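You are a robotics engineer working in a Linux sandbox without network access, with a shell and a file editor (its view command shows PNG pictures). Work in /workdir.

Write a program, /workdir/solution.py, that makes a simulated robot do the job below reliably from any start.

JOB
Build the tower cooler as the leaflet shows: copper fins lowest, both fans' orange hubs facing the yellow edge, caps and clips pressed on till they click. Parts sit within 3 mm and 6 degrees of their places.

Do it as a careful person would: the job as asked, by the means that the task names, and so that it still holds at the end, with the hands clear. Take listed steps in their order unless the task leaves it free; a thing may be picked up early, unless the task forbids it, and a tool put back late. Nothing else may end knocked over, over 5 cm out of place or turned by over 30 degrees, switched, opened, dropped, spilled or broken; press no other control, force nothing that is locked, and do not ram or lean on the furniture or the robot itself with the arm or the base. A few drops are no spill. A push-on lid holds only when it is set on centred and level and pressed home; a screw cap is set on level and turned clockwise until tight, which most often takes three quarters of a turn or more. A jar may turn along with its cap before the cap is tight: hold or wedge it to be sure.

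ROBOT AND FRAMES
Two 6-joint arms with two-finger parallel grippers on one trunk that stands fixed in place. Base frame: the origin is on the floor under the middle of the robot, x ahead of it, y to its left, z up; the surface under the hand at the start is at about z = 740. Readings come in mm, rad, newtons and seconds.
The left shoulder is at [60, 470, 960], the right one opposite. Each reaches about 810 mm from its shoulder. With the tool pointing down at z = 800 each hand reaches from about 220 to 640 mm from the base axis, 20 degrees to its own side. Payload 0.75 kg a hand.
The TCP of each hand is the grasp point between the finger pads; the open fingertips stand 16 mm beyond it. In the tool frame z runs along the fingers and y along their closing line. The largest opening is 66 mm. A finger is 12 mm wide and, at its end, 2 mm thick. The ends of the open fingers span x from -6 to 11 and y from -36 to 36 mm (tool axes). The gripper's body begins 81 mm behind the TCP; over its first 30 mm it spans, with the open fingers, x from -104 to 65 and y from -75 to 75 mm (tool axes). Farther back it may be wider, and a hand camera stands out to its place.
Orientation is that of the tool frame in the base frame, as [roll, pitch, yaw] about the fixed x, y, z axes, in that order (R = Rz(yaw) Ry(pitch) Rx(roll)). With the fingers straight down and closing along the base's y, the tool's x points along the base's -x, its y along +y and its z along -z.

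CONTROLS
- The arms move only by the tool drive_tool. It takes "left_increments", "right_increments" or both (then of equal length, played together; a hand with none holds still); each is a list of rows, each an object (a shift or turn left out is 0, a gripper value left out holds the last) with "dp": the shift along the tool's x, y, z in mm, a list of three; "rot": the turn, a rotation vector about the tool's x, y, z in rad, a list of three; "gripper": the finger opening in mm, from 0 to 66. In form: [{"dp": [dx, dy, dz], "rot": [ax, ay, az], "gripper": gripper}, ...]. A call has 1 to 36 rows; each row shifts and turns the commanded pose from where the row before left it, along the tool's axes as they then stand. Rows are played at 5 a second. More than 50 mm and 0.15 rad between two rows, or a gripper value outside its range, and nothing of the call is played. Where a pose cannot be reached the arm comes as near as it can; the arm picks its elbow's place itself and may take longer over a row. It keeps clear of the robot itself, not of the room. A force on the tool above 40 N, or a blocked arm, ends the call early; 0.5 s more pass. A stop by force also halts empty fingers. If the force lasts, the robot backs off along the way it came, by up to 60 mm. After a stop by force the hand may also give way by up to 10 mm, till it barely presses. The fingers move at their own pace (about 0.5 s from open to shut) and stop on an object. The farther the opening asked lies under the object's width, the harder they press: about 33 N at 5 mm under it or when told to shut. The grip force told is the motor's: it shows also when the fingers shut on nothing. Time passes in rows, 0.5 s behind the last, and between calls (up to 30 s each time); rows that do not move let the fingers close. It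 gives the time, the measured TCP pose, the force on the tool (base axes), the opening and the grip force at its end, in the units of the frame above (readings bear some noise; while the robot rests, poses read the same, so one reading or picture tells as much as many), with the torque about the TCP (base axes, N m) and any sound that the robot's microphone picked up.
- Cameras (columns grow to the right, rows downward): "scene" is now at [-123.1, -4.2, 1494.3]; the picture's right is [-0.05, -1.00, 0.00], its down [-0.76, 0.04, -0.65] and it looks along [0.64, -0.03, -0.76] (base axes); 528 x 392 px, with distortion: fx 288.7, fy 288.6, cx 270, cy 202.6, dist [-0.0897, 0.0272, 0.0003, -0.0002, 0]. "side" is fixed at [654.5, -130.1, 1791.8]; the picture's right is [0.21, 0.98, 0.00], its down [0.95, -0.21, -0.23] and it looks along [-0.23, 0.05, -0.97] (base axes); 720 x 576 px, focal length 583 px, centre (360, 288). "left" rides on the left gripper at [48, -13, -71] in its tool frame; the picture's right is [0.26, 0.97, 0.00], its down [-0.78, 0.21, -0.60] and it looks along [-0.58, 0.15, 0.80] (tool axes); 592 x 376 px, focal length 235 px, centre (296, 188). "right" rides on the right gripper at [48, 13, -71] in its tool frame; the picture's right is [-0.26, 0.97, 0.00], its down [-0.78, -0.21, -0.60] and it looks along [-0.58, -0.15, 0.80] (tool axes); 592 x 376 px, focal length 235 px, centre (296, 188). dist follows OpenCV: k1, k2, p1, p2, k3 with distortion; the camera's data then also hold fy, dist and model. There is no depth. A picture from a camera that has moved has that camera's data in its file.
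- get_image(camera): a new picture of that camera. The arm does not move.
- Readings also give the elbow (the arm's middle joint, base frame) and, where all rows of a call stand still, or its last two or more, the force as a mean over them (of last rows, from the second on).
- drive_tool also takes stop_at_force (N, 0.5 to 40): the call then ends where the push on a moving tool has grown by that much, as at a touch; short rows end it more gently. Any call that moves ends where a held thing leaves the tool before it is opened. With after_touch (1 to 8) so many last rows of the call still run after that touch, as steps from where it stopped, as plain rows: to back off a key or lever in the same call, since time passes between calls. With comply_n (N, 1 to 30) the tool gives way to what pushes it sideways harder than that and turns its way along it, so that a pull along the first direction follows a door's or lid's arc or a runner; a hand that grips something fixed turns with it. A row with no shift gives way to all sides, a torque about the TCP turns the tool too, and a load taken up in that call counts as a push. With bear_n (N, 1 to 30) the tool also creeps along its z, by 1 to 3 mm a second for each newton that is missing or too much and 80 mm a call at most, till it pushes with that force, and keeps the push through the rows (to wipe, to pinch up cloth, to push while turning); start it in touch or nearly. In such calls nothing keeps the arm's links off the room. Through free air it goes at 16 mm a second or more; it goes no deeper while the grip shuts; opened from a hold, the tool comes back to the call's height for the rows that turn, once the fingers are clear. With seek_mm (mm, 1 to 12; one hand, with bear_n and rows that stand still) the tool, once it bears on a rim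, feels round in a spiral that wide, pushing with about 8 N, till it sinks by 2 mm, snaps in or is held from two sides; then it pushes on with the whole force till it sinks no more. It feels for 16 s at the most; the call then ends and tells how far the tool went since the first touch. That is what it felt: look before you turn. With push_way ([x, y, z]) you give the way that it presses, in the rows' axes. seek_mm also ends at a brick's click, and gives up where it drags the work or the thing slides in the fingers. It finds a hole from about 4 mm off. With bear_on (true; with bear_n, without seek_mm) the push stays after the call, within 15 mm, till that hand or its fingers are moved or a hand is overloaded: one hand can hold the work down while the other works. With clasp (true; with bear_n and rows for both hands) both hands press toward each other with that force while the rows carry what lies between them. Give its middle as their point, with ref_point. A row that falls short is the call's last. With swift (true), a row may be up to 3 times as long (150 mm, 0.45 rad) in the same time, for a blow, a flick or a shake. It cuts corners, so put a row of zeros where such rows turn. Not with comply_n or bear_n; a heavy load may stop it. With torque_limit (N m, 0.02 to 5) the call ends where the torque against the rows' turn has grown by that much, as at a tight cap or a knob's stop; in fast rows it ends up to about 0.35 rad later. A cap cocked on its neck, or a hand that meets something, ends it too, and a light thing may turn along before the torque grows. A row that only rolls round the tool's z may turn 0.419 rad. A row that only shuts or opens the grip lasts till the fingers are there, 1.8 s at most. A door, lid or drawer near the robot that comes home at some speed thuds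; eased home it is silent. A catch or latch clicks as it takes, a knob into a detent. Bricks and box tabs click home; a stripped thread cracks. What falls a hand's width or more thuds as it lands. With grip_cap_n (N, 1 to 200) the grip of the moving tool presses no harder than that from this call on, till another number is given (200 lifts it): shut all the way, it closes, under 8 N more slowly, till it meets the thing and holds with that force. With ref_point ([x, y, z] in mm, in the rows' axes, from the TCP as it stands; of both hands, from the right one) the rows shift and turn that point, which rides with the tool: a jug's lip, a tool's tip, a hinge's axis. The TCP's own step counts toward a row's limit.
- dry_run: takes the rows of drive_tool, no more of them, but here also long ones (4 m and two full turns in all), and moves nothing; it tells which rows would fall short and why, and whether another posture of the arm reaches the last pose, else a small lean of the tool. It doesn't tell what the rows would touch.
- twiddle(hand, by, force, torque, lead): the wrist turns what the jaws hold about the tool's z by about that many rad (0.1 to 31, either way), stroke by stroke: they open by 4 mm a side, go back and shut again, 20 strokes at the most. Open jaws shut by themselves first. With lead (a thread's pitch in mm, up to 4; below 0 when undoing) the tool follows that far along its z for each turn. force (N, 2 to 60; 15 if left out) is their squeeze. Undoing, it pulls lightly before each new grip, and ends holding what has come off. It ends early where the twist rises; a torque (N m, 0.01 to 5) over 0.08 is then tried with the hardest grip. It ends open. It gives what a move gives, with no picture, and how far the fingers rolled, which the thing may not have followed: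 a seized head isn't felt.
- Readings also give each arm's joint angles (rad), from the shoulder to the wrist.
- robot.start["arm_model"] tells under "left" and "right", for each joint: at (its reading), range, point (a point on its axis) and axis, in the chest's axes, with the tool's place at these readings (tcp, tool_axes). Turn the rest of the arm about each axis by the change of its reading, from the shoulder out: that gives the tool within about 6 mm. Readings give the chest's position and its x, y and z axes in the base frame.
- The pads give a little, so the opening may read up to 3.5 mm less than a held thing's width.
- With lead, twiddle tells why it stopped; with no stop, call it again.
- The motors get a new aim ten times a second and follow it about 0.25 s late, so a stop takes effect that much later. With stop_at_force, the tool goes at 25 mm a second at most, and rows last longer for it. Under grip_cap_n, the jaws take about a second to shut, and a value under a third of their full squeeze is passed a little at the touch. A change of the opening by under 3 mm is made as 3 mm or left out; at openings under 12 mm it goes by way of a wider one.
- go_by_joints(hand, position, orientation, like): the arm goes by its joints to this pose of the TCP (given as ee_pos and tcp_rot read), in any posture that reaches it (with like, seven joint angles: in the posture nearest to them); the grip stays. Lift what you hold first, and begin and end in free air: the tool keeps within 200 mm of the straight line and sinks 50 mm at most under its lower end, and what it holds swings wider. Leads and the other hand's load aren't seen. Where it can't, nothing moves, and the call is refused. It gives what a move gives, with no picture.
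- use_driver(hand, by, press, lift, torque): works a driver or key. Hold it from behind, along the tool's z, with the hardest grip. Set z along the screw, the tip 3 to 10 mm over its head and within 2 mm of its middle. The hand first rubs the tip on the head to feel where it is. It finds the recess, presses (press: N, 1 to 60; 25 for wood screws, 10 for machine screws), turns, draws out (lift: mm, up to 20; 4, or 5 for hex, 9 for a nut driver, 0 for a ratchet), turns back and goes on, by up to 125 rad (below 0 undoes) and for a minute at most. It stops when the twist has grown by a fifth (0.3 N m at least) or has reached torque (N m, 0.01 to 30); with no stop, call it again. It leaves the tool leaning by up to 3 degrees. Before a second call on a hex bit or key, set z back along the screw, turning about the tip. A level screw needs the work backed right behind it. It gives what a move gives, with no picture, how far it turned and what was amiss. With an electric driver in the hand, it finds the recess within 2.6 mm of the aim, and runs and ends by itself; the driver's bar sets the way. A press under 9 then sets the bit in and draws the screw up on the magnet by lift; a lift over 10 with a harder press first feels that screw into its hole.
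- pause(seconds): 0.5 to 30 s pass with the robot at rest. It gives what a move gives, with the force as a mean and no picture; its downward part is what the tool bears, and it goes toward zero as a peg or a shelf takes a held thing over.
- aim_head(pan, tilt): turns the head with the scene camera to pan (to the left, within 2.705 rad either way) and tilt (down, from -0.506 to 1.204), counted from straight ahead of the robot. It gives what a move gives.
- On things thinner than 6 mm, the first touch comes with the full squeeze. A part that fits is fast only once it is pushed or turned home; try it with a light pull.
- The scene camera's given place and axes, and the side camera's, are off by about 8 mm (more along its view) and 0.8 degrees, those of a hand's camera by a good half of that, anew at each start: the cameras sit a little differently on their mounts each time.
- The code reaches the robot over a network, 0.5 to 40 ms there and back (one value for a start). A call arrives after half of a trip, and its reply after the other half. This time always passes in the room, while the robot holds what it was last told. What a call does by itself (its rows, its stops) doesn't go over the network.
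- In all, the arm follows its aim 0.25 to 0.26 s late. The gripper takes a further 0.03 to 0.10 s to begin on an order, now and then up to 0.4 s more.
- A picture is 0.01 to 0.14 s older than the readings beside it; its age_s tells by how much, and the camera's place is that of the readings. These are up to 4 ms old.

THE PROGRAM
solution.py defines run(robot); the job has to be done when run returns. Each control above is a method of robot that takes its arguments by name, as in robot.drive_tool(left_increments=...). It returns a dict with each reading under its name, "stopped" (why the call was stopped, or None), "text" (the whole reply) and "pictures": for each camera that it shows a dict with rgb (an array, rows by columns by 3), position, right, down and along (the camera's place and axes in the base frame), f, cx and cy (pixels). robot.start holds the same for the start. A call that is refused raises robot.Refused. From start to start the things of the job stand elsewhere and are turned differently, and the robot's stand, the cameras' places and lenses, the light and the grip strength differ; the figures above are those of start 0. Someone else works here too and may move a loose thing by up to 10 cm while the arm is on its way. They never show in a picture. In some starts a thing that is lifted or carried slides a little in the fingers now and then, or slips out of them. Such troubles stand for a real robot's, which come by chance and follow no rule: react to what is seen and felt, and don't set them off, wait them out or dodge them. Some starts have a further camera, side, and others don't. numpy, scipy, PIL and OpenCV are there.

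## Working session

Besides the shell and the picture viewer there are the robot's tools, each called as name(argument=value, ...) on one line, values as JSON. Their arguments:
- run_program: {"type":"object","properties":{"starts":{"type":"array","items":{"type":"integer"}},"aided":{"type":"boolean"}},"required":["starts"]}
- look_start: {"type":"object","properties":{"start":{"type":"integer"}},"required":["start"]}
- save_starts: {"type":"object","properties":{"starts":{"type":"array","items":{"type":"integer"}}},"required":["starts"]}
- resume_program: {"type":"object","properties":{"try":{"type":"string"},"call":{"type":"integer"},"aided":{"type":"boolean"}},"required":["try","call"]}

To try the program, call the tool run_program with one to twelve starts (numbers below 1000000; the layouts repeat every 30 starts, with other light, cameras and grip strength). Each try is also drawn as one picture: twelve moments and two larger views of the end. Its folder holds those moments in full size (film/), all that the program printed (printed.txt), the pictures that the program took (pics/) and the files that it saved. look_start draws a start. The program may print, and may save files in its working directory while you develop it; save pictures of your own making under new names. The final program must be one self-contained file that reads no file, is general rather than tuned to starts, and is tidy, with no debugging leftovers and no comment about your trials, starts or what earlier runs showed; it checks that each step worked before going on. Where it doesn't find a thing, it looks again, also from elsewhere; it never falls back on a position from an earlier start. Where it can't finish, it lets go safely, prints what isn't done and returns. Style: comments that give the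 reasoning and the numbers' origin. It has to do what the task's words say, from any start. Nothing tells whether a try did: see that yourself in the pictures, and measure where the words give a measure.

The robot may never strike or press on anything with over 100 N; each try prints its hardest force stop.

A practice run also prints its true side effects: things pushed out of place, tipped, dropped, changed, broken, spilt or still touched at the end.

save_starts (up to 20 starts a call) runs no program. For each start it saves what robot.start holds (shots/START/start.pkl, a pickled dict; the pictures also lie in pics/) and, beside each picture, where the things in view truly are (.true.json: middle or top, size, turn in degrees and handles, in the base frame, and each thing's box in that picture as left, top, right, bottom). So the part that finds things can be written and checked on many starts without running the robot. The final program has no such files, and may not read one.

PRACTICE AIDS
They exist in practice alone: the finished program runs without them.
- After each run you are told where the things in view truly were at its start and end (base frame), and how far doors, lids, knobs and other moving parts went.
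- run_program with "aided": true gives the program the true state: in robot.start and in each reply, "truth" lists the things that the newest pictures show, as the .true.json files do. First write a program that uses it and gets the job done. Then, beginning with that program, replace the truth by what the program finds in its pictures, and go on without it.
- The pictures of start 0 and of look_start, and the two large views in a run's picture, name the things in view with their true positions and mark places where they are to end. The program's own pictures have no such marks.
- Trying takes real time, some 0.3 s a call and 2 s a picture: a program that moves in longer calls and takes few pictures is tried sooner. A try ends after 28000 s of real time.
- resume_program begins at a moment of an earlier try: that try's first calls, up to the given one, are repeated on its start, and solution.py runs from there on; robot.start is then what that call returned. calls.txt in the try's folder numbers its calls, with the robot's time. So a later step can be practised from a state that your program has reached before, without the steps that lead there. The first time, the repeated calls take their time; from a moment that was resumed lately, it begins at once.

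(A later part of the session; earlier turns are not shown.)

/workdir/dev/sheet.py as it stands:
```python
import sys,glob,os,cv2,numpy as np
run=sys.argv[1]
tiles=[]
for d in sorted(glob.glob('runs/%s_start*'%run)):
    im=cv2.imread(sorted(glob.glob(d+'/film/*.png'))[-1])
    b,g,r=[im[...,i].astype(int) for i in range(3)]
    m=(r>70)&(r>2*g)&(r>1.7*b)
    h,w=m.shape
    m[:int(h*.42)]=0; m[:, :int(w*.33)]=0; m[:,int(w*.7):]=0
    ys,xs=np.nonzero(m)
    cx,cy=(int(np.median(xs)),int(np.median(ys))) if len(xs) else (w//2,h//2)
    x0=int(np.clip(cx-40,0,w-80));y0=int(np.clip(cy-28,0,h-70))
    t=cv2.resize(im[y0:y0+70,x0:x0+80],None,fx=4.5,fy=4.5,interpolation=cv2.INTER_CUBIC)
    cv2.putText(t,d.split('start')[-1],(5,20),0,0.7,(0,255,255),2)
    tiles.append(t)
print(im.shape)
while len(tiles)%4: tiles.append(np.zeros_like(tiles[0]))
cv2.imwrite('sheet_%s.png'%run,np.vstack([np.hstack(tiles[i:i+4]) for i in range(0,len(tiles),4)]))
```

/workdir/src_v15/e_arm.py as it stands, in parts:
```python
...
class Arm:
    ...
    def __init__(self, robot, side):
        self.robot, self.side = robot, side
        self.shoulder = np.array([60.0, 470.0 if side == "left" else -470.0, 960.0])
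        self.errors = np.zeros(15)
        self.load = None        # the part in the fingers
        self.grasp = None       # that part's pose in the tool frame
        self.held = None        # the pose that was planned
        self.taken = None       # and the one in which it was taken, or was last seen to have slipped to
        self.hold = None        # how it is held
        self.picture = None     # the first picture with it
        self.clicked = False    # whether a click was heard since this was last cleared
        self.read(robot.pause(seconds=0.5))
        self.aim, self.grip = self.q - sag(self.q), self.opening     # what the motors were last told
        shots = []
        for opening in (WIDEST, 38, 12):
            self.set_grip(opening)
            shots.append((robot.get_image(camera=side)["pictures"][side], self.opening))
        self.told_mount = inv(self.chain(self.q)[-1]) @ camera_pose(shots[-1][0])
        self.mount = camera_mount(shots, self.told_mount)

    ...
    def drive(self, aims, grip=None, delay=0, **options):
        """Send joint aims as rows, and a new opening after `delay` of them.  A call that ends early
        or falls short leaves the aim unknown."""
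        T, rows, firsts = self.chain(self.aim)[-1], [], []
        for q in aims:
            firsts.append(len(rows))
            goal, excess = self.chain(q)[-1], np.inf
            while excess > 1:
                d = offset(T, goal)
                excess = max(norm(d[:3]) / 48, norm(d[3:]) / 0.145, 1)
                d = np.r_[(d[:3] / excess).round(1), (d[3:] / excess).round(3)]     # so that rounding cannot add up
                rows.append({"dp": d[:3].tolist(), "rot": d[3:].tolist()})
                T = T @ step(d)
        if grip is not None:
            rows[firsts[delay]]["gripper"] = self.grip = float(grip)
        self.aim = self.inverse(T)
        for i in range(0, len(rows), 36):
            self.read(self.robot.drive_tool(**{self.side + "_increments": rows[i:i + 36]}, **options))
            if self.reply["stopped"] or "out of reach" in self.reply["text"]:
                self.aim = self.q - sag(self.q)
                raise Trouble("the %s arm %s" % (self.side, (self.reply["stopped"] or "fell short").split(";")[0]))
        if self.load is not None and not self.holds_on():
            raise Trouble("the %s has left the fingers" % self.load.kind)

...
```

View /workdir/sheet_074.png

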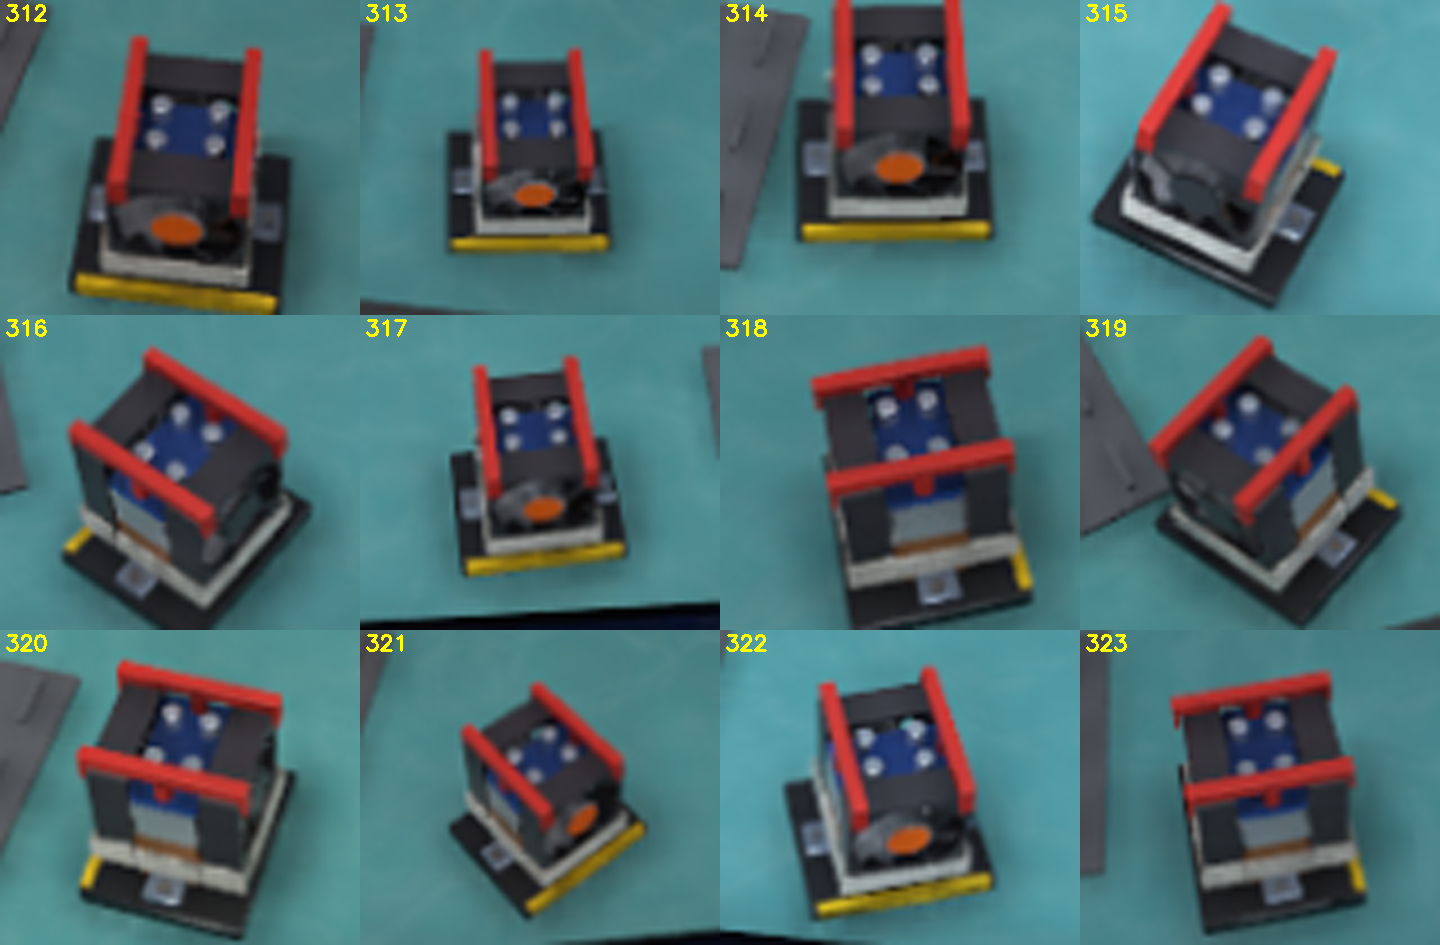

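run_program(starts=[324,325,326,327,328,329,330,331,332,333,334,335])

```text
start 324: the program ran to its end; ended at 1003 s after 690 calls; force stops 0; side effects: none; picture: runs/075_start324/film.png
truly, at the start (base frame, mm): cooler core middle [452.0, 4.0, 796.0], turned -93.0 degrees; fan cradle middle [412.0, -133.0, 751.0], turned -87.0 degrees; copper fin pack middle [388.0, 203.0, 759.0], turned -76.0 degrees; copper fin pack middle [434.0, 326.0, 759.0], turned -76.0 degrees; aluminium fin pack middle [289.0, 290.0, 759.0], turned -76.0 degrees; aluminium fin pack middle [460.0, 221.0, 759.0], turned -76.0 degrees; aluminium fin pack middle [315.0, 185.0, 759.0], turned -76.0 degrees; aluminium fin pack middle [361.0, 308.0, 759.0], turned -76.0 degrees; top cover middle [557.0, -33.0, 744.0], turned -93.0 degrees; cooler fan middle [305.0, 17.0, 780.0], turned -139.0 degrees; cooler fan middle [531.0, -146.0, 780.0], turned -23.0 degrees; pipe cap middle [368.0, -224.0, 754.0], turned -165.0 degrees; pipe cap middle [332.0, -58.0, 746.0], turned -164.0 degrees; pipe cap middle [602.0, -310.0, 746.0], turned -112.0 degrees; pipe cap middle [604.0, -95.0, 746.0], turned 13.0 degrees; fan clip middle [536.0, -254.0, 746.0], turned -159.0 degrees
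truly, at the end (base frame, mm): cooler core middle [336.0, 1.0, 796.0], turned -91.0 degrees; fan cradle middle [336.0, 2.0, 779.0], turned -91.0 degrees; copper fin pack middle [337.0, 1.0, 788.0], turned -91.0 degrees; copper fin pack middle [337.0, 1.0, 797.0], turned -91.0 degrees; aluminium fin pack middle [337.0, 1.0, 814.0], turned -91.0 degrees; aluminium fin pack middle [337.0, 2.0, 822.0], turned -91.0 degrees; aluminium fin pack middle [337.0, 1.0, 805.0], turned -91.0 degrees; aluminium fin pack middle [337.0, 1.0, 830.0], turned -91.0 degrees; top cover middle [337.0, 2.0, 839.0], turned -91.0 degrees; cooler fan middle [301.0, 2.0, 817.0], turned -91.0 degrees; cooler fan middle [372.0, 1.0, 817.0], turned -91.0 degrees; pipe cap middle [349.0, 18.0, 850.0], turned 177.0 degrees; pipe cap middle [325.0, 19.0, 850.0], turned -70.0 degrees; pipe cap middle [348.0, -16.0, 850.0], turned 37.0 degrees; fan clip middle [337.0, 35.0, 856.0], turned 88.0 degrees; fan clip middle [336.0, -33.0, 856.0], turned 89.0 degrees
The cooler is built.

start 325: the program ran to its end; ended at 1116 s after 751 calls; force stops 0; side effects: none; picture: runs/075_start325/film.png
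truly, at the start (base frame, mm): cooler core middle [572.0, 127.0, 796.0], turned -36.0 degrees; fan cradle middle [356.0, -35.0, 751.0], turned 173.0 degrees; copper fin pack middle [451.0, 306.0, 759.0], turned -107.0 degrees; copper fin pack middle [554.0, 388.0, 759.0], turned -107.0 degrees; aluminium fin pack middle [410.0, 431.0, 759.0], turned -107.0 degrees; aluminium fin pack middle [523.0, 285.0, 759.0], turned -107.0 degrees; aluminium fin pack middle [380.0, 328.0, 759.0], turned -107.0 degrees; aluminium fin pack middle [482.0, 410.0, 759.0], turned -107.0 degrees; top cover middle [492.0, -39.0, 744.0], turned -121.0 degrees; cooler fan middle [450.0, 74.0, 780.0], turned -76.0 degrees; cooler fan middle [713.0, -169.0, 780.0], turned 16.0 degrees; pipe cap middle [409.0, -167.0, 754.0], turned 73.0 degrees; pipe cap middle [324.0, 171.0, 746.0], turned -95.0 degrees; pipe cap middle [276.0, -164.0, 746.0], turned 133.0 degrees; pipe cap middle [348.0, 72.0, 746.0], turned -177.0 degrees; fan clip middle [425.0, -288.0, 746.0], turned 83.0 degrees
truly, at the end (base frame, mm): cooler core middle [474.0, 135.0, 796.0], turned -32.0 degrees; fan cradle middle [473.0, 135.0, 779.0], turned 148.0 degrees; copper fin pack middle [473.0, 135.0, 797.0], turned -32.0 degrees; copper fin pack middle [473.0, 135.0, 788.0], turned 148.0 degrees; aluminium fin pack middle [473.0, 135.0, 805.0], turned 148.0 degrees; aluminium fin pack middle [473.0, 135.0, 830.0], turned -32.0 degrees; aluminium fin pack middle [474.0, 135.0, 822.0], turned -32.0 degrees; aluminium fin pack middle [473.0, 135.0, 814.0], turned 148.0 degrees; top cover middle [473.0, 135.0, 839.0], turned -32.0 degrees; cooler fan middle [455.0, 105.0, 817.0], turned -32.0 degrees; cooler fan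 middle [492.0, 165.0, 817.0], turned -32.0 degrees; pipe cap middle [495.0, 136.0, 850.0], turned 87.0 degrees; pipe cap middle [453.0, 134.0, 850.0], turned -95.0 degrees; pipe cap middle [466.0, 154.0, 850.0], turned 173.0 degrees; pipe cap middle [482.0, 116.0, 850.0], turned -177.0 degrees; fan clip middle [445.0, 153.0, 856.0], turned -32.0 degrees
The cooler is built.

start 326: the program ran to its end; ended at 1208 s after 842 calls; force stops 0; side effects: none; picture: runs/075_start326/film.png
truly, at the start (base frame, mm): cooler core middle [462.0, -34.0, 796.0], turned -93.0 degrees; fan cradle middle [610.0, -23.0, 751.0], turned -3.0 degrees; copper fin pack middle [445.0, 144.0, 759.0], turned -80.0 degrees; copper fin pack middle [500.0, 263.0, 759.0], turned -80.0 degrees; aluminium fin pack middle [352.0, 237.0, 759.0], turned -80.0 degrees; aluminium fin pack middle [519.0, 157.0, 759.0], turned -80.0 degrees; aluminium fin pack middle [371.0, 131.0, 759.0], turned -80.0 degrees; aluminium fin pack middle [426.0, 250.0, 759.0], turned -80.0 degrees; top cover middle [568.0, -398.0, 744.0], turned 132.0 degrees; cooler fan middle [370.0, -172.0, 780.0], turned -12.0 degrees; cooler fan middle [692.0, -295.0, 780.0], turned -123.0 degrees; pipe cap middle [582.0, -180.0, 746.0], turned 66.0 degrees; pipe cap middle [488.0, -190.0, 746.0], turned 174.0 degrees; pipe cap middle [346.0, -426.0, 746.0], turned -6.0 degrees; pipe cap middle [620.0, -178.0, 746.0], turned -5.0 degrees; fan clip middle [288.0, -5.0, 746.0], turned 178.0 degrees
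truly, at the end (base frame, mm): cooler core middle [324.0, -3.0, 796.0], turned -90.0 degrees; fan cradle middle [323.0, -3.0, 779.0], turned 89.0 degrees; copper fin pack middle [323.0, -3.0, 797.0], turned -90.0 degrees; copper fin pack middle [323.0, -3.0, 788.0], turned -90.0 degrees; aluminium fin pack middle [323.0, -3.0, 814.0], turned -91.0 degrees; aluminium fin pack middle [323.0, -3.0, 822.0], turned -90.0 degrees; aluminium fin pack middle [323.0, -3.0, 805.0], turned -90.0 degrees; aluminium fin pack middle [323.0, -3.0, 830.0], turned -91.0 degrees; top cover middle [323.0, -3.0, 839.0], turned -91.0 degrees; cooler fan middle [288.0, -3.0, 817.0], turned -90.0 degrees; cooler fan middle [358.0, -4.0, 817.0], turned -91.0 degrees; pipe cap middle [336.0, 14.0, 850.0], turned 95.0 degrees; pipe cap middle [312.0, 14.0, 850.0], turned -157.0 degrees; pipe cap middle [311.0, -20.0, 850.0], turned 51.0 degrees; pipe cap middle [335.0, -20.0, 850.0], turned 27.0 degrees; fan clip middle [324.0, 31.0, 856.0], turned -90.0 degrees
Once more, as the right arm stopped in row 5 (right hand): the arm was blocked (hand on something outside).
Once more, as the cradle is not where it was.
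Once more, as the left arm stopped in row 12 (left hand): the held thing left the tool.
Once more, as the right arm stopped in row 7 (right hand): the held thing left the tool.
The cooler is built.

start 327: the program ran to its end; ended at 1103 s after 732 calls; force stops 0; side effects: none; picture: runs/075_start327/film.png
truly, at the start (base frame, mm): cooler core middle [546.0, 22.0, 796.0], turned -179.0 degrees; fan cradle middle [453.0, -144.0, 751.0], turned -92.0 degrees; copper fin pack middle [393.0, 164.0, 759.0], turned -97.0 degrees; copper fin pack middle [481.0, 262.0, 759.0], turned -97.0 degrees; aluminium fin pack middle [332.0, 281.0, 759.0], turned -97.0 degrees; aluminium fin pack middle [467.0, 155.0, 759.0], turned -97.0 degrees; aluminium fin pack middle [318.0, 174.0, 759.0], turned -97.0 degrees; aluminium fin pack middle [407.0, 271.0, 759.0], turned -97.0 degrees; top cover middle [389.0, -5.0, 744.0], turned -129.0 degrees; cooler fan middle [578.0, -168.0, 780.0], turned -45.0 degrees; cooler fan middle [587.0, -362.0, 780.0], turned -31.0 degrees; pipe cap middle [291.0, -203.0, 746.0], turned -142.0 degrees; pipe cap middle [375.0, -332.0, 746.0], turned -95.0 degrees; pipe cap middle [651.0, -217.0, 746.0], turned 131.0 degrees; pipe cap middle [598.0, -280.0, 746.0], turned -111.0 degrees; fan clip middle [430.0, -278.0, 754.0], turned 87.0 degrees
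truly, at the end (base frame, mm): cooler core middle [362.0, -5.0, 796.0], turned -159.0 degrees; fan cradle middle [362.0, -6.0, 779.0], turned -159.0 degrees; copper fin pack middle [362.0, -6.0, 788.0], turned 21.0 degrees; copper fin pack middle [362.0, -6.0, 797.0], turned 21.0 degrees; aluminium fin pack middle [362.0, -5.0, 822.0], turned 21.0 degrees; aluminium fin pack middle [362.0, -6.0, 814.0], turned 21.0 degrees; aluminium fin pack middle [362.0, -6.0, 805.0], turned 21.0 degrees; aluminium fin pack middle [362.0, -5.0, 830.0], turned 21.0 degrees; top cover middle [362.0, -5.0, 839.0], turned -159.0 degrees; cooler fan middle [374.0, -38.0, 817.0], turned -159.0 degrees; cooler fan middle [349.0, 27.0, 817.0], turned -159.0 degrees; pipe cap middle [374.0, 12.0, 850.0], turned -138.0 degrees; pipe cap middle [350.0, -22.0, 850.0], turned -174.0 degrees; pipe cap middle [382.0, -10.0, 850.0], turned 134.0 degrees; pipe cap middle [342.0, 0.0, 850.0], turned -57.0 degrees; fan clip middle [394.0, 7.0, 856.0], turned -159.0 degrees
Once more, as the clip is not where it was.
Once more, as the cap lies otherwise than it seemed.
The cooler is built.

start 328: the program ran to its end; ended at 1140 s after 755 calls; force stops 0; side effects: none; picture: runs/075_start328/film.png
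truly, at the start (base frame, mm): cooler core middle [504.0, 58.0, 796.0], turned 71.0 degrees; fan cradle middle [324.0, -60.0, 751.0], turned 131.0 degrees; copper fin pack middle [428.0, 259.0, 759.0], turned -112.0 degrees; copper fin pack middle [538.0, 332.0, 759.0], turned -112.0 degrees; aluminium fin pack middle [398.0, 387.0, 759.0], turned -112.0 degrees; aluminium fin pack middle [497.0, 231.0, 759.0], turned -112.0 degrees; aluminium fin pack middle [358.0, 287.0, 759.0], turned -112.0 degrees; aluminium fin pack middle [468.0, 360.0, 759.0], turned -112.0 degrees; top cover middle [539.0, -97.0, 744.0], turned -104.0 degrees; cooler fan middle [531.0, -237.0, 780.0], turned 44.0 degrees; cooler fan middle [439.0, -99.0, 780.0], turned 114.0 degrees; pipe cap middle [391.0, -330.0, 746.0], turned -159.0 degrees; pipe cap middle [378.0, -265.0, 754.0], turned 44.0 degrees; pipe cap middle [546.0, -97.0, 754.0], turned 17.0 degrees; pipe cap middle [275.0, -170.0, 746.0], turned -145.0 degrees; fan clip middle [679.0, -202.0, 746.0], turned 128.0 degrees
truly, at the end (base frame, mm): cooler core middle [342.0, 6.0, 796.0], turned 67.0 degrees; fan cradle middle [341.0, 6.0, 779.0], turned 67.0 degrees; copper fin pack middle [341.0, 6.0, 788.0], turned -114.0 degrees; copper fin pack middle [341.0, 6.0, 797.0], turned 66.0 degrees; aluminium fin pack middle [341.0, 7.0, 822.0], turned 67.0 degrees; aluminium fin pack middle [341.0, 6.0, 814.0], turned -114.0 degrees; aluminium fin pack middle [341.0, 6.0, 805.0], turned -114.0 degrees; aluminium fin pack middle [342.0, 6.0, 830.0], turned 66.0 degrees; top cover middle [342.0, 7.0, 839.0], turned -113.0 degrees; cooler fan middle [374.0, -7.0, 817.0], turned 67.0 degrees; cooler fan middle [309.0, 21.0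, 817.0], turned 67.0 degrees; pipe cap middle [337.0, 27.0, 850.0], turned 121.0 degrees; pipe cap middle [346.0, -14.0, 850.0], turned 89.0 degrees; pipe cap middle [359.0, 17.0, 850.0], turned 51.0 degrees; pipe cap middle [324.0, -4.0, 850.0], turned -139.0 degrees; fan clip middle [355.0, 38.0, 856.0], turned 66.0 degrees
Once more, as the core is not where it was.
Once more, as the cap lies otherwise than it seemed.
Once more, as the cap lies otherwise than it seemed.
Once more, as the cap lies otherwise than it seemed.
Once more, as the left arm fell short.
The cooler is built.

start 329: the program ran to its end; ended at 964 s after 659 calls; force stops 0; side effects: none; picture: runs/075_start329/film.png
truly, at the start (base frame, mm): cooler core middle [416.0, -22.0, 796.0], turned -104.0 degrees; fan cradle middle [428.0, -186.0, 751.0], turned -180.0 degrees; copper fin pack middle [410.0, 150.0, 759.0], turned -83.0 degrees; copper fin pack middle [472.0, 266.0, 759.0], turned -83.0 degrees; aluminium fin pack middle [323.0, 248.0, 759.0], turned -83.0 degrees; aluminium fin pack middle [485.0, 159.0, 759.0], turned -83.0 degrees; aluminium fin pack middle [336.0, 141.0, 759.0], turned -83.0 degrees; aluminium fin pack middle [397.0, 257.0, 759.0], turned -83.0 degrees; top cover middle [560.0, -27.0, 744.0], turned 7.0 degrees; cooler fan middle [523.0, -271.0, 780.0], turned 73.0 degrees; cooler fan middle [527.0, -378.0, 780.0], turned 75.0 degrees; pipe cap middle [444.0, -435.0, 746.0], turned 101.0 degrees; pipe cap middle [535.0, -9.0, 754.0], turned 178.0 degrees; pipe cap middle [533.0, -171.0, 746.0], turned 172.0 degrees; pipe cap middle [545.0, -36.0, 754.0], turned -113.0 degrees; fan clip middle [281.0, -353.0, 746.0], turned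 -28.0 degrees
truly, at the end (base frame, mm): cooler core middle [342.0, -1.0, 796.0], turned -104.0 degrees; fan cradle middle [341.0, -1.0, 779.0], turned -104.0 degrees; copper fin pack middle [341.0, -1.0, 788.0], turned -104.0 degrees; copper fin pack middle [342.0, -1.0, 797.0], turned -103.0 degrees; aluminium fin pack middle [342.0, -1.0, 814.0], turned -103.0 degrees; aluminium fin pack middle [342.0, -1.0, 822.0], turned -103.0 degrees; aluminium fin pack middle [342.0, -1.0, 805.0], turned -103.0 degrees; aluminium fin pack middle [342.0, -1.0, 830.0], turned -103.0 degrees; top cover middle [342.0, -1.0, 839.0], turned 77.0 degrees; cooler fan middle [375.0, -10.0, 817.0], turned -103.0 degrees; cooler fan middle [307.0, 7.0, 817.0], turned -104.0 degrees; pipe cap middle [358.0, 13.0, 850.0], turned 161.0 degrees; pipe cap middle [349.0, -20.0, 850.0], turned -166.0 degrees; pipe cap middle [326.0, -15.0, 850.0], turned -157.0 degrees; pipe cap middle [334.0, 18.0, 850.0], turned -97.0 degrees; fan clip middle [350.0, 32.0, 856.0], turned -104.0 degrees
The cooler is built.

start 330: the program ran to its end; ended at 930 s after 626 calls; force stops 0; side effects: none; picture: runs/075_start330/film.png
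truly, at the start (base frame, mm): cooler core middle [403.0, -77.0, 796.0], turned -84.0 degrees; fan cradle middle [518.0, -254.0, 751.0], turned -66.0 degrees; copper fin pack middle [432.0, 110.0, 759.0], turned -79.0 degrees; copper fin pack middle [485.0, 231.0, 759.0], turned -79.0 degrees; aluminium fin pack middle [338.0, 202.0, 759.0], turned -79.0 degrees; aluminium fin pack middle [506.0, 125.0, 759.0], turned -79.0 degrees; aluminium fin pack middle [359.0, 96.0, 759.0], turned -79.0 degrees; aluminium fin pack middle [411.0, 216.0, 759.0], turned -79.0 degrees; top cover middle [566.0, -87.0, 744.0], turned 158.0 degrees; cooler fan middle [311.0, -354.0, 780.0], turned -81.0 degrees; cooler fan middle [697.0, -383.0, 780.0], turned -149.0 degrees; pipe cap middle [460.0, -477.0, 754.0], turned -30.0 degrees; pipe cap middle [699.0, -233.0, 746.0], turned 47.0 degrees; pipe cap middle [387.0, -494.0, 746.0], turned -125.0 degrees; pipe cap middle [360.0, -434.0, 746.0], turned -169.0 degrees; fan clip middle [461.0, -392.0, 754.0], turned 172.0 degrees
truly, at the end (base frame, mm): cooler core middle [344.0, -32.0, 796.0], turned -82.0 degrees; fan cradle middle [345.0, -31.0, 779.0], turned -81.0 degrees; copper fin pack middle [344.0, -31.0, 788.0], turned -82.0 degrees; copper fin pack middle [344.0, -31.0, 797.0], turned -82.0 degrees; aluminium fin pack middle [344.0, -31.0, 822.0], turned -81.0 degrees; aluminium fin pack middle [344.0, -31.0, 814.0], turned -82.0 degrees; aluminium fin pack middle [344.0, -31.0, 805.0], turned -82.0 degrees; aluminium fin pack middle [344.0, -32.0, 830.0], turned -81.0 degrees; top cover middle [344.0, -31.0, 839.0], turned -81.0 degrees; cooler fan middle [309.0, -37.0, 817.0], turned -82.0 degrees; cooler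 fan middle [379.0, -26.0, 817.0], turned -82.0 degrees; pipe cap middle [330.0, -16.0, 850.0], turned 25.0 degrees; pipe cap middle [359.0, -47.0, 850.0], turned 102.0 degrees; pipe cap middle [335.0, -50.0, 850.0], turned -71.0 degrees; pipe cap middle [354.0, -13.0, 850.0], turned -130.0 degrees; fan clip middle [339.0, 2.0, 856.0], turned 98.0 degrees
Once more, as the core is not where it was.
Once more, as the handover missed.
The cooler is built.

start 331: the program ran to its end; ended at 1267 s after 858 calls; force stops 0; side effects: none; picture: runs/075_start331/film.png
truly, at the start (base frame, mm): cooler core middle [597.0, -41.0, 796.0], turned 175.0 degrees; fan cradle middle [335.0, -31.0, 751.0], turned 8.0 degrees; copper fin pack middle [442.0, 138.0, 759.0], turned -76.0 degrees; copper fin pack middle [489.0, 261.0, 759.0], turned -76.0 degrees; aluminium fin pack middle [343.0, 225.0, 759.0], turned -76.0 degrees; aluminium fin pack middle [515.0, 156.0, 759.0], turned -76.0 degrees; aluminium fin pack middle [369.0, 120.0, 759.0], turned -76.0 degrees; aluminium fin pack middle [416.0, 243.0, 759.0], turned -76.0 degrees; top cover middle [463.0, 16.0, 744.0], turned 15.0 degrees; cooler fan middle [469.0, -147.0, 780.0], turned -164.0 degrees; cooler fan middle [338.0, -442.0, 780.0], turned -17.0 degrees; pipe cap middle [590.0, -176.0, 746.0], turned -111.0 degrees; pipe cap middle [558.0, -265.0, 746.0], turned 145.0 degrees; pipe cap middle [497.0, -221.0, 746.0], turned -50.0 degrees; pipe cap middle [660.0, -212.0, 746.0], turned 79.0 degrees; fan clip middle [313.0, -286.0, 754.0], turned 38.0 degrees
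truly, at the end (base frame, mm): cooler core middle [351.0, -4.0, 796.0], turned -122.0 degrees; fan cradle middle [351.0, -5.0, 779.0], turned 58.0 degrees; copper fin pack middle [351.0, -5.0, 788.0], turned -122.0 degrees; copper fin pack middle [351.0, -4.0, 797.0], turned -123.0 degrees; aluminium fin pack middle [351.0, -4.0, 822.0], turned 58.0 degrees; aluminium fin pack middle [351.0, -4.0, 805.0], turned -122.0 degrees; aluminium fin pack middle [351.0, -4.0, 830.0], turned 58.0 degrees; aluminium fin pack middle [351.0, -4.0, 814.0], turned -122.0 degrees; top cover middle [351.0, -4.0, 839.0], turned 58.0 degrees; cooler fan middle [321.0, 14.0, 817.0], turned -122.0 degrees; cooler fan middle [380.0, -23.0, 817.0], turned -122.0 degrees; pipe cap middle [370.0, 4.0, 850.0], turned -87.0 degrees; pipe cap middle [332.0, -12.0, 850.0], turned -176.0 degrees; pipe cap middle [350.0, 17.0, 850.0], turned -24.0 degrees; pipe cap middle [352.0, -25.0, 850.0], turned 118.0 degrees; fan clip middle [333.0, -33.0, 856.0], turned -122.0 degrees
Once more, as the core is not where it was.
Once more, as the core is not where it was.
Once more, as the aluminium is not where it was.
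Once more, as the aluminium is not where it was.
Once more, as the right arm stopped in row 7 (right hand): the held thing left the tool.
Once more, as the right arm stopped in row 9 (right hand): the held thing left the tool.
The cooler is built.

start 332: the program ran to its end; ended at 1187 s after 817 calls; force stops 0; side effects: none; picture: runs/075_start332/film.png
truly, at the start (base frame, mm): cooler core middle [501.0, 58.0, 796.0], turned 112.0 degrees; fan cradle middle [476.0, -90.0, 751.0], turned -92.0 degrees; copper fin pack middle [491.0, 247.0, 759.0], turned -83.0 degrees; copper fin pack middle [552.0, 363.0, 759.0], turned -83.0 degrees; aluminium fin pack middle [403.0, 345.0, 759.0], turned -83.0 degrees; aluminium fin pack middle [565.0, 256.0, 759.0], turned -83.0 degrees; aluminium fin pack middle [416.0, 238.0, 759.0], turned -83.0 degrees; aluminium fin pack middle [478.0, 354.0, 759.0], turned -83.0 degrees; top cover middle [671.0, -101.0, 744.0], turned 107.0 degrees; cooler fan middle [551.0, -282.0, 780.0], turned 92.0 degrees; cooler fan middle [327.0, -76.0, 780.0], turned 156.0 degrees; pipe cap middle [279.0, 77.0, 746.0], turned -111.0 degrees; pipe cap middle [335.0, -256.0, 746.0], turned 106.0 degrees; pipe cap middle [345.0, -206.0, 746.0], turned 73.0 degrees; pipe cap middle [614.0, -88.0, 746.0], turned 170.0 degrees; fan clip middle [681.0, -242.0, 746.0], turned -162.0 degrees
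truly, at the end (base frame, mm): cooler core middle [376.0, -19.0, 796.0], turned 105.0 degrees; fan cradle middle [376.0, -18.0, 779.0], turned -75.0 degrees; copper fin pack middle [376.0, -18.0, 788.0], turned -75.0 degrees; copper fin pack middle [376.0, -19.0, 797.0], turned -75.0 degrees; aluminium fin pack middle [376.0, -19.0, 830.0], turned -75.0 degrees; aluminium fin pack middle [376.0, -19.0, 814.0], turned -75.0 degrees; aluminium fin pack middle [376.0, -19.0, 805.0], turned -75.0 degrees; aluminium fin pack middle [376.0, -18.0, 822.0], turned -75.0 degrees; top cover middle [377.0, -18.0, 839.0], turned 105.0 degrees; cooler fan middle [343.0, -28.0, 817.0], turned 105.0 degrees; cooler fan middle [410.0, -9.0, 817.0], turned 105.0 degrees; pipe cap middle [383.0, 1.0, 850.0], turned -98.0 degrees; pipe cap middle [369.0, -38.0, 850.0], turned 135.0 degrees; pipe cap middle [392.0, -32.0, 850.0], turned 86.0 degrees; pipe cap middle [360.0, -5.0, 850.0], turned 118.0 degrees; fan clip middle [367.0, 14.0, 856.0], turned 104.0 degrees
Once more, as the core is not where it was.
Once more, as the core is not where it was.
Once more, as the core is not where it was.
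The cooler is built.

start 333: the program ran to its end; ended at 1196 s after 796 calls; force stops 0; side effects: none; picture: runs/075_start333/film.png
truly, at the start (base frame, mm): cooler core middle [586.0, 35.0, 796.0], turned 95.0 degrees; fan cradle middle [440.0, -36.0, 751.0], turned 67.0 degrees; copper fin pack middle [464.0, 210.0, 759.0], turned -81.0 degrees; copper fin pack middle [522.0, 328.0, 759.0], turned -81.0 degrees; aluminium fin pack middle [373.0, 305.0, 759.0], turned -81.0 degrees; aluminium fin pack middle [538.0, 221.0, 759.0], turned -81.0 degrees; aluminium fin pack middle [390.0, 198.0, 759.0], turned -81.0 degrees; aluminium fin pack middle [447.0, 316.0, 759.0], turned -81.0 degrees; top cover middle [577.0, -125.0, 744.0], turned -114.0 degrees; cooler fan middle [347.0, -157.0, 780.0], turned -87.0 degrees; cooler fan middle [570.0, -364.0, 780.0], turned -15.0 degrees; pipe cap middle [514.0, -147.0, 746.0], turned -174.0 degrees; pipe cap middle [640.0, -230.0, 746.0], turned 138.0 degrees; pipe cap middle [565.0, -120.0, 754.0], turned 49.0 degrees; pipe cap middle [643.0, -275.0, 746.0], turned 112.0 degrees; fan clip middle [559.0, -262.0, 746.0], turned -12.0 degrees
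truly, at the end (base frame, mm): cooler core middle [368.0, -24.0, 796.0], turned 115.0 degrees; fan cradle middle [368.0, -24.0, 779.0], turned 115.0 degrees; copper fin pack middle [368.0, -25.0, 788.0], turned -65.0 degrees; copper fin pack middle [368.0, -24.0, 797.0], turned -66.0 degrees; aluminium fin pack middle [368.0, -24.0, 822.0], turned -65.0 degrees; aluminium fin pack middle [368.0, -24.0, 814.0], turned -65.0 degrees; aluminium fin pack middle [368.0, -25.0, 805.0], turned -66.0 degrees; aluminium fin pack middle [368.0, -24.0, 830.0], turned -65.0 degrees; top cover middle [368.0, -24.0, 839.0], turned -65.0 degrees; cooler fan middle [335.0, -39.0, 817.0], turned 115.0 degrees; cooler fan middle [400.0, -10.0, 817.0], turned 115.0 degrees; pipe cap middle [372.0, -4.0, 850.0], turned -29.0 degrees; pipe cap middle [350.0, -14.0, 850.0], turned 160.0 degrees; pipe cap middle [386.0, -35.0, 850.0], turned 132.0 degrees; pipe cap middle [364.0, -45.0, 850.0], turned 153.0 degrees; fan clip middle [382.0, -55.0, 856.0], turned -66.0 degrees
Once more, as the core is not where it was.
The cooler is built.

start 334: the program ran to its end; ended at 1055 s after 715 calls; force stops 0; side effects: none; picture: runs/075_start334/film.png
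truly, at the start (base frame, mm): cooler core middle [495.0, 22.0, 796.0], turned -87.0 degrees; fan cradle middle [338.0, -137.0, 751.0], turned -112.0 degrees; copper fin pack middle [390.0, 202.0, 759.0], turned -119.0 degrees; copper fin pack middle [507.0, 261.0, 759.0], turned -119.0 degrees; aluminium fin pack middle [376.0, 333.0, 759.0], turned -119.0 degrees; aluminium fin pack middle [456.0, 166.0, 759.0], turned -119.0 degrees; aluminium fin pack middle [324.0, 238.0, 759.0], turned -119.0 degrees; aluminium fin pack middle [442.0, 297.0, 759.0], turned -119.0 degrees; top cover middle [504.0, -113.0, 744.0], turned -67.0 degrees; cooler fan middle [649.0, -337.0, 780.0], turned -100.0 degrees; cooler fan middle [593.0, -251.0, 780.0], turned -174.0 degrees; pipe cap middle [652.0, -176.0, 746.0], turned 163.0 degrees; pipe cap middle [524.0, -331.0, 746.0], turned 13.0 degrees; pipe cap middle [589.0, -162.0, 746.0], turned -89.0 degrees; pipe cap middle [379.0, -7.0, 746.0], turned -31.0 degrees; fan clip middle [467.0, -199.0, 746.0], turned -93.0 degrees
truly, at the end (base frame, mm): cooler core middle [342.0, 7.0, 796.0], turned -92.0 degrees; fan cradle middle [342.0, 6.0, 779.0], turned -92.0 degrees; copper fin pack middle [342.0, 6.0, 788.0], turned -92.0 degrees; copper fin pack middle [342.0, 7.0, 797.0], turned 88.0 degrees; aluminium fin pack middle [341.0, 7.0, 822.0], turned 88.0 degrees; aluminium fin pack middle [341.0, 7.0, 814.0], turned -92.0 degrees; aluminium fin pack middle [341.0, 6.0, 805.0], turned -92.0 degrees; aluminium fin pack middle [342.0, 7.0, 830.0], turned 88.0 degrees; top cover middle [342.0, 7.0, 839.0], turned -92.0 degrees; cooler fan middle [377.0, 5.0, 817.0], turned -92.0 degrees; cooler fan middle [306.0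, 7.0, 817.0], turned -92.0 degrees; pipe cap middle [353.0, -10.0, 850.0], turned -151.0 degrees; pipe cap middle [331.0, 24.0, 850.0], turned 58.0 degrees; pipe cap middle [355.0, 24.0, 850.0], turned -59.0 degrees; pipe cap middle [329.0, -10.0, 850.0], turned -46.0 degrees; fan clip middle [343.0, 41.0, 856.0], turned -91.0 degrees
Once more, as the cradle is not where it was.
Once more, as the core is not where it was.
The cooler is built.

start 335: the program ran to its end; ended at 918 s after 633 calls; force stops 0; side effects: none; picture: runs/075_start335/film.png
truly, at the start (base frame, mm): cooler core middle [383.0, 85.0, 796.0], turned -90.0 degrees; fan cradle middle [318.0, -66.0, 751.0], turned -96.0 degrees; copper fin pack middle [508.0, 258.0, 759.0], turned -84.0 degrees; copper fin pack middle [572.0, 373.0, 759.0], turned -84.0 degrees; aluminium fin pack middle [422.0, 358.0, 759.0], turned -84.0 degrees; aluminium fin pack middle [582.0, 266.0, 759.0], turned -84.0 degrees; aluminium fin pack middle [433.0, 250.0, 759.0], turned -84.0 degrees; aluminium fin pack middle [497.0, 365.0, 759.0], turned -84.0 degrees; top cover middle [272.0, -222.0, 744.0], turned -114.0 degrees; cooler fan middle [522.0, -267.0, 780.0], turned -87.0 degrees; cooler fan middle [536.0, -180.0, 780.0], turned 165.0 degrees; pipe cap middle [603.0, -40.0, 746.0], turned -95.0 degrees; pipe cap middle [438.0, -17.0, 746.0], turned -9.0 degrees; pipe cap middle [561.0, 52.0, 746.0], turned 78.0 degrees; pipe cap middle [437.0, -49.0, 746.0], turned -7.0 degrees; fan clip middle [298.0, -185.0, 752.0], turned 68.0 degrees
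truly, at the end (base frame, mm): cooler core middle [329.0, 11.0, 796.0], turned -95.0 degrees; fan cradle middle [329.0, 12.0, 779.0], turned -94.0 degrees; copper fin pack middle [330.0, 11.0, 788.0], turned -95.0 degrees; copper fin pack middle [329.0, 12.0, 797.0], turned -95.0 degrees; aluminium fin pack middle [330.0, 12.0, 822.0], turned -95.0 degrees; aluminium fin pack middle [330.0, 11.0, 814.0], turned -95.0 degrees; aluminium fin pack middle [330.0, 11.0, 805.0], turned -95.0 degrees; aluminium fin pack middle [330.0, 11.0, 830.0], turned -95.0 degrees; top cover middle [329.0, 12.0, 839.0], turned -95.0 degrees; cooler fan middle [365.0, 9.0, 817.0], turned -95.0 degrees; cooler fan middle [294.0, 14.0, 817.0], turned -95.0 degrees; pipe cap middle [340.0, -7.0, 850.0], turned 5.0 degrees; pipe cap middle [316.0, -5.0, 850.0], turned 1.0 degrees; pipe cap middle [343.0, 27.0, 850.0], turned 73.0 degrees; pipe cap middle [319.0, 29.0, 850.0], turned 17.0 degrees; fan clip middle [332.0, 45.0, 856.0], turned -95.0 degrees
The cooler is built.
```

```bash
cd /workdir && python dev/sheet.py 075 && cat runs/075_start326/printed.txt && sed -n 1,140p runs/075_start326/calls.txt | awk '{printf "%s|", $0} END {print ""}' | sed 's/drive_tool/d/g; s/get_image/I/g; s/ s / /g' | cut -c1-3000; ls runs/075_start326/pics | grep png | head -60 | tr '\n' ' '
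```

```text
(400, 640, 3)
Once more, as the right arm stopped in row 5 (right hand): the arm was blocked (hand on something outside).
Once more, as the cradle is not where it was.
Once more, as the left arm stopped in row 12 (left hand): the held thing left the tool.
Once more, as the right arm stopped in row 7 (right hand): the held thing left the tool.
The cooler is built.
1 1.1 pause|2 2.4 d|3 2.4 I|4 4.0 d|5 4.0 I|6 5.5 d|7 5.5 I|8 6.9 pause|9 8.2 d|10 8.3 I|11 9.8 d|12 9.8 I|13 11.4 d|14 11.4 I|15 15.1 d|16 16.6 d|17 16.6 I|18 19.1 d|19 19.1 I|20 21.3 d|21 21.3 I|22 24.0 d|23 24.0 I|24 27.5 d|25 27.6 I|26 30.1 d|27 30.2 I|28 33.0 d|29 33.1 I|30 35.8 d|31 35.9 I|32 40.1 d|33 40.1 I|34 43.7 d|35 43.7 I|36 49.0 d|37 49.0 I|38 52.4 d|39 55.5 d|40 55.5 I|41 57.7 d|42 57.7 I|43 60.0 d|44 60.0 I|45 62.6 d|46 62.6 I|47 66.3 d|48 66.3 I|49 73.0 d|50 73.0 I|51 80.5 d|52 84.8 d|53 84.8 I|54 86.7 d|55 86.7 I|56 87.5 d|57 88.2 d|58 88.9 d|59 90.5 d|60 92.4 d|61 92.4 I|62 99.5 d|63 99.5 I|64 101.5 d|65 103.2 d|66 104.2 d|67 105.7 d|68 107.2 d|69 107.2 I|70 113.3 d|71 113.3 I|72 115.2 d|73 115.2 I|74 116.0 d|75 119.0 d|76 119.7 d|77 121.2 d|78 122.2 d|79 124.3 d|80 126.4 d|81 127.4 d|82 128.9 d|83 131.6 d|84 131.7 I|85 136.2 d|86 140.6 d|87 140.6 I|88 142.4 d|89 142.5 I|90 143.3 d|91 146.2 d|92 146.9 d|93 147.7 d|94 149.2 d|95 150.2 d|96 152.3 d|97 154.4 d|98 155.3 d|99 156.7 d|100 159.4 d|101 159.5 I|102 163.3 d|103 163.3 I|104 165.2 d|105 165.2 I|106 166.0 d|107 169.0 d|108 169.7 d|109 171.2 d|110 172.2 d|111 174.3 d|112 176.4 d|113 177.4 d|114 178.7 d|115 181.4 d|116 181.5 I|117 187.1 d|118 191.0 d|119 191.1 I|120 192.9 d|121 192.9 I|122 193.8 d|123 196.7 d|124 197.4 d|125 198.9 d|126 199.9 d|127 202.0 d|128 204.2 d|129 205.1 d|130 206.6 d|131 209.4 d|132 209.4 I|133 214.9 d|134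 219.1 d|135 219.1 I|136 220.9 d|137 220.9 I|138 221.8 d|139 224.7 d|140 225.4 d|
000_left.png 000_right.png 000_scene.png 000_side.png 003_left.png 005_left.png 008_left.png 011_right.png 013_right.png 016_right.png 020_right.png 022_right.png 024_right.png 027_right.png 029_right.png 032_right.png 034_right.png 037_right.png 039_right.png 042_right.png 045_right.png 049_left.png 051_left.png 053_left.png 056_left.png 058_left.png 061_left.png 065_right.png 068_right.png 075_right.png 078_right.png 085_right.png 088_right.png 090_right.png 103_right.png 107_left.png 109_left.png 123_left.png 126_left.png 128_left.png 141_left.png 145_right.png 147_right.png 159_right.png 163_left.png 165_left.png 177_left.png 181_right.png 183_right.png 195_right.png 199_left.png 201_left.png 213_left.png 215_left.png 217_left.png 229_left.png 233_right.png 235_right.png 241_right.png 243_right.png 
```

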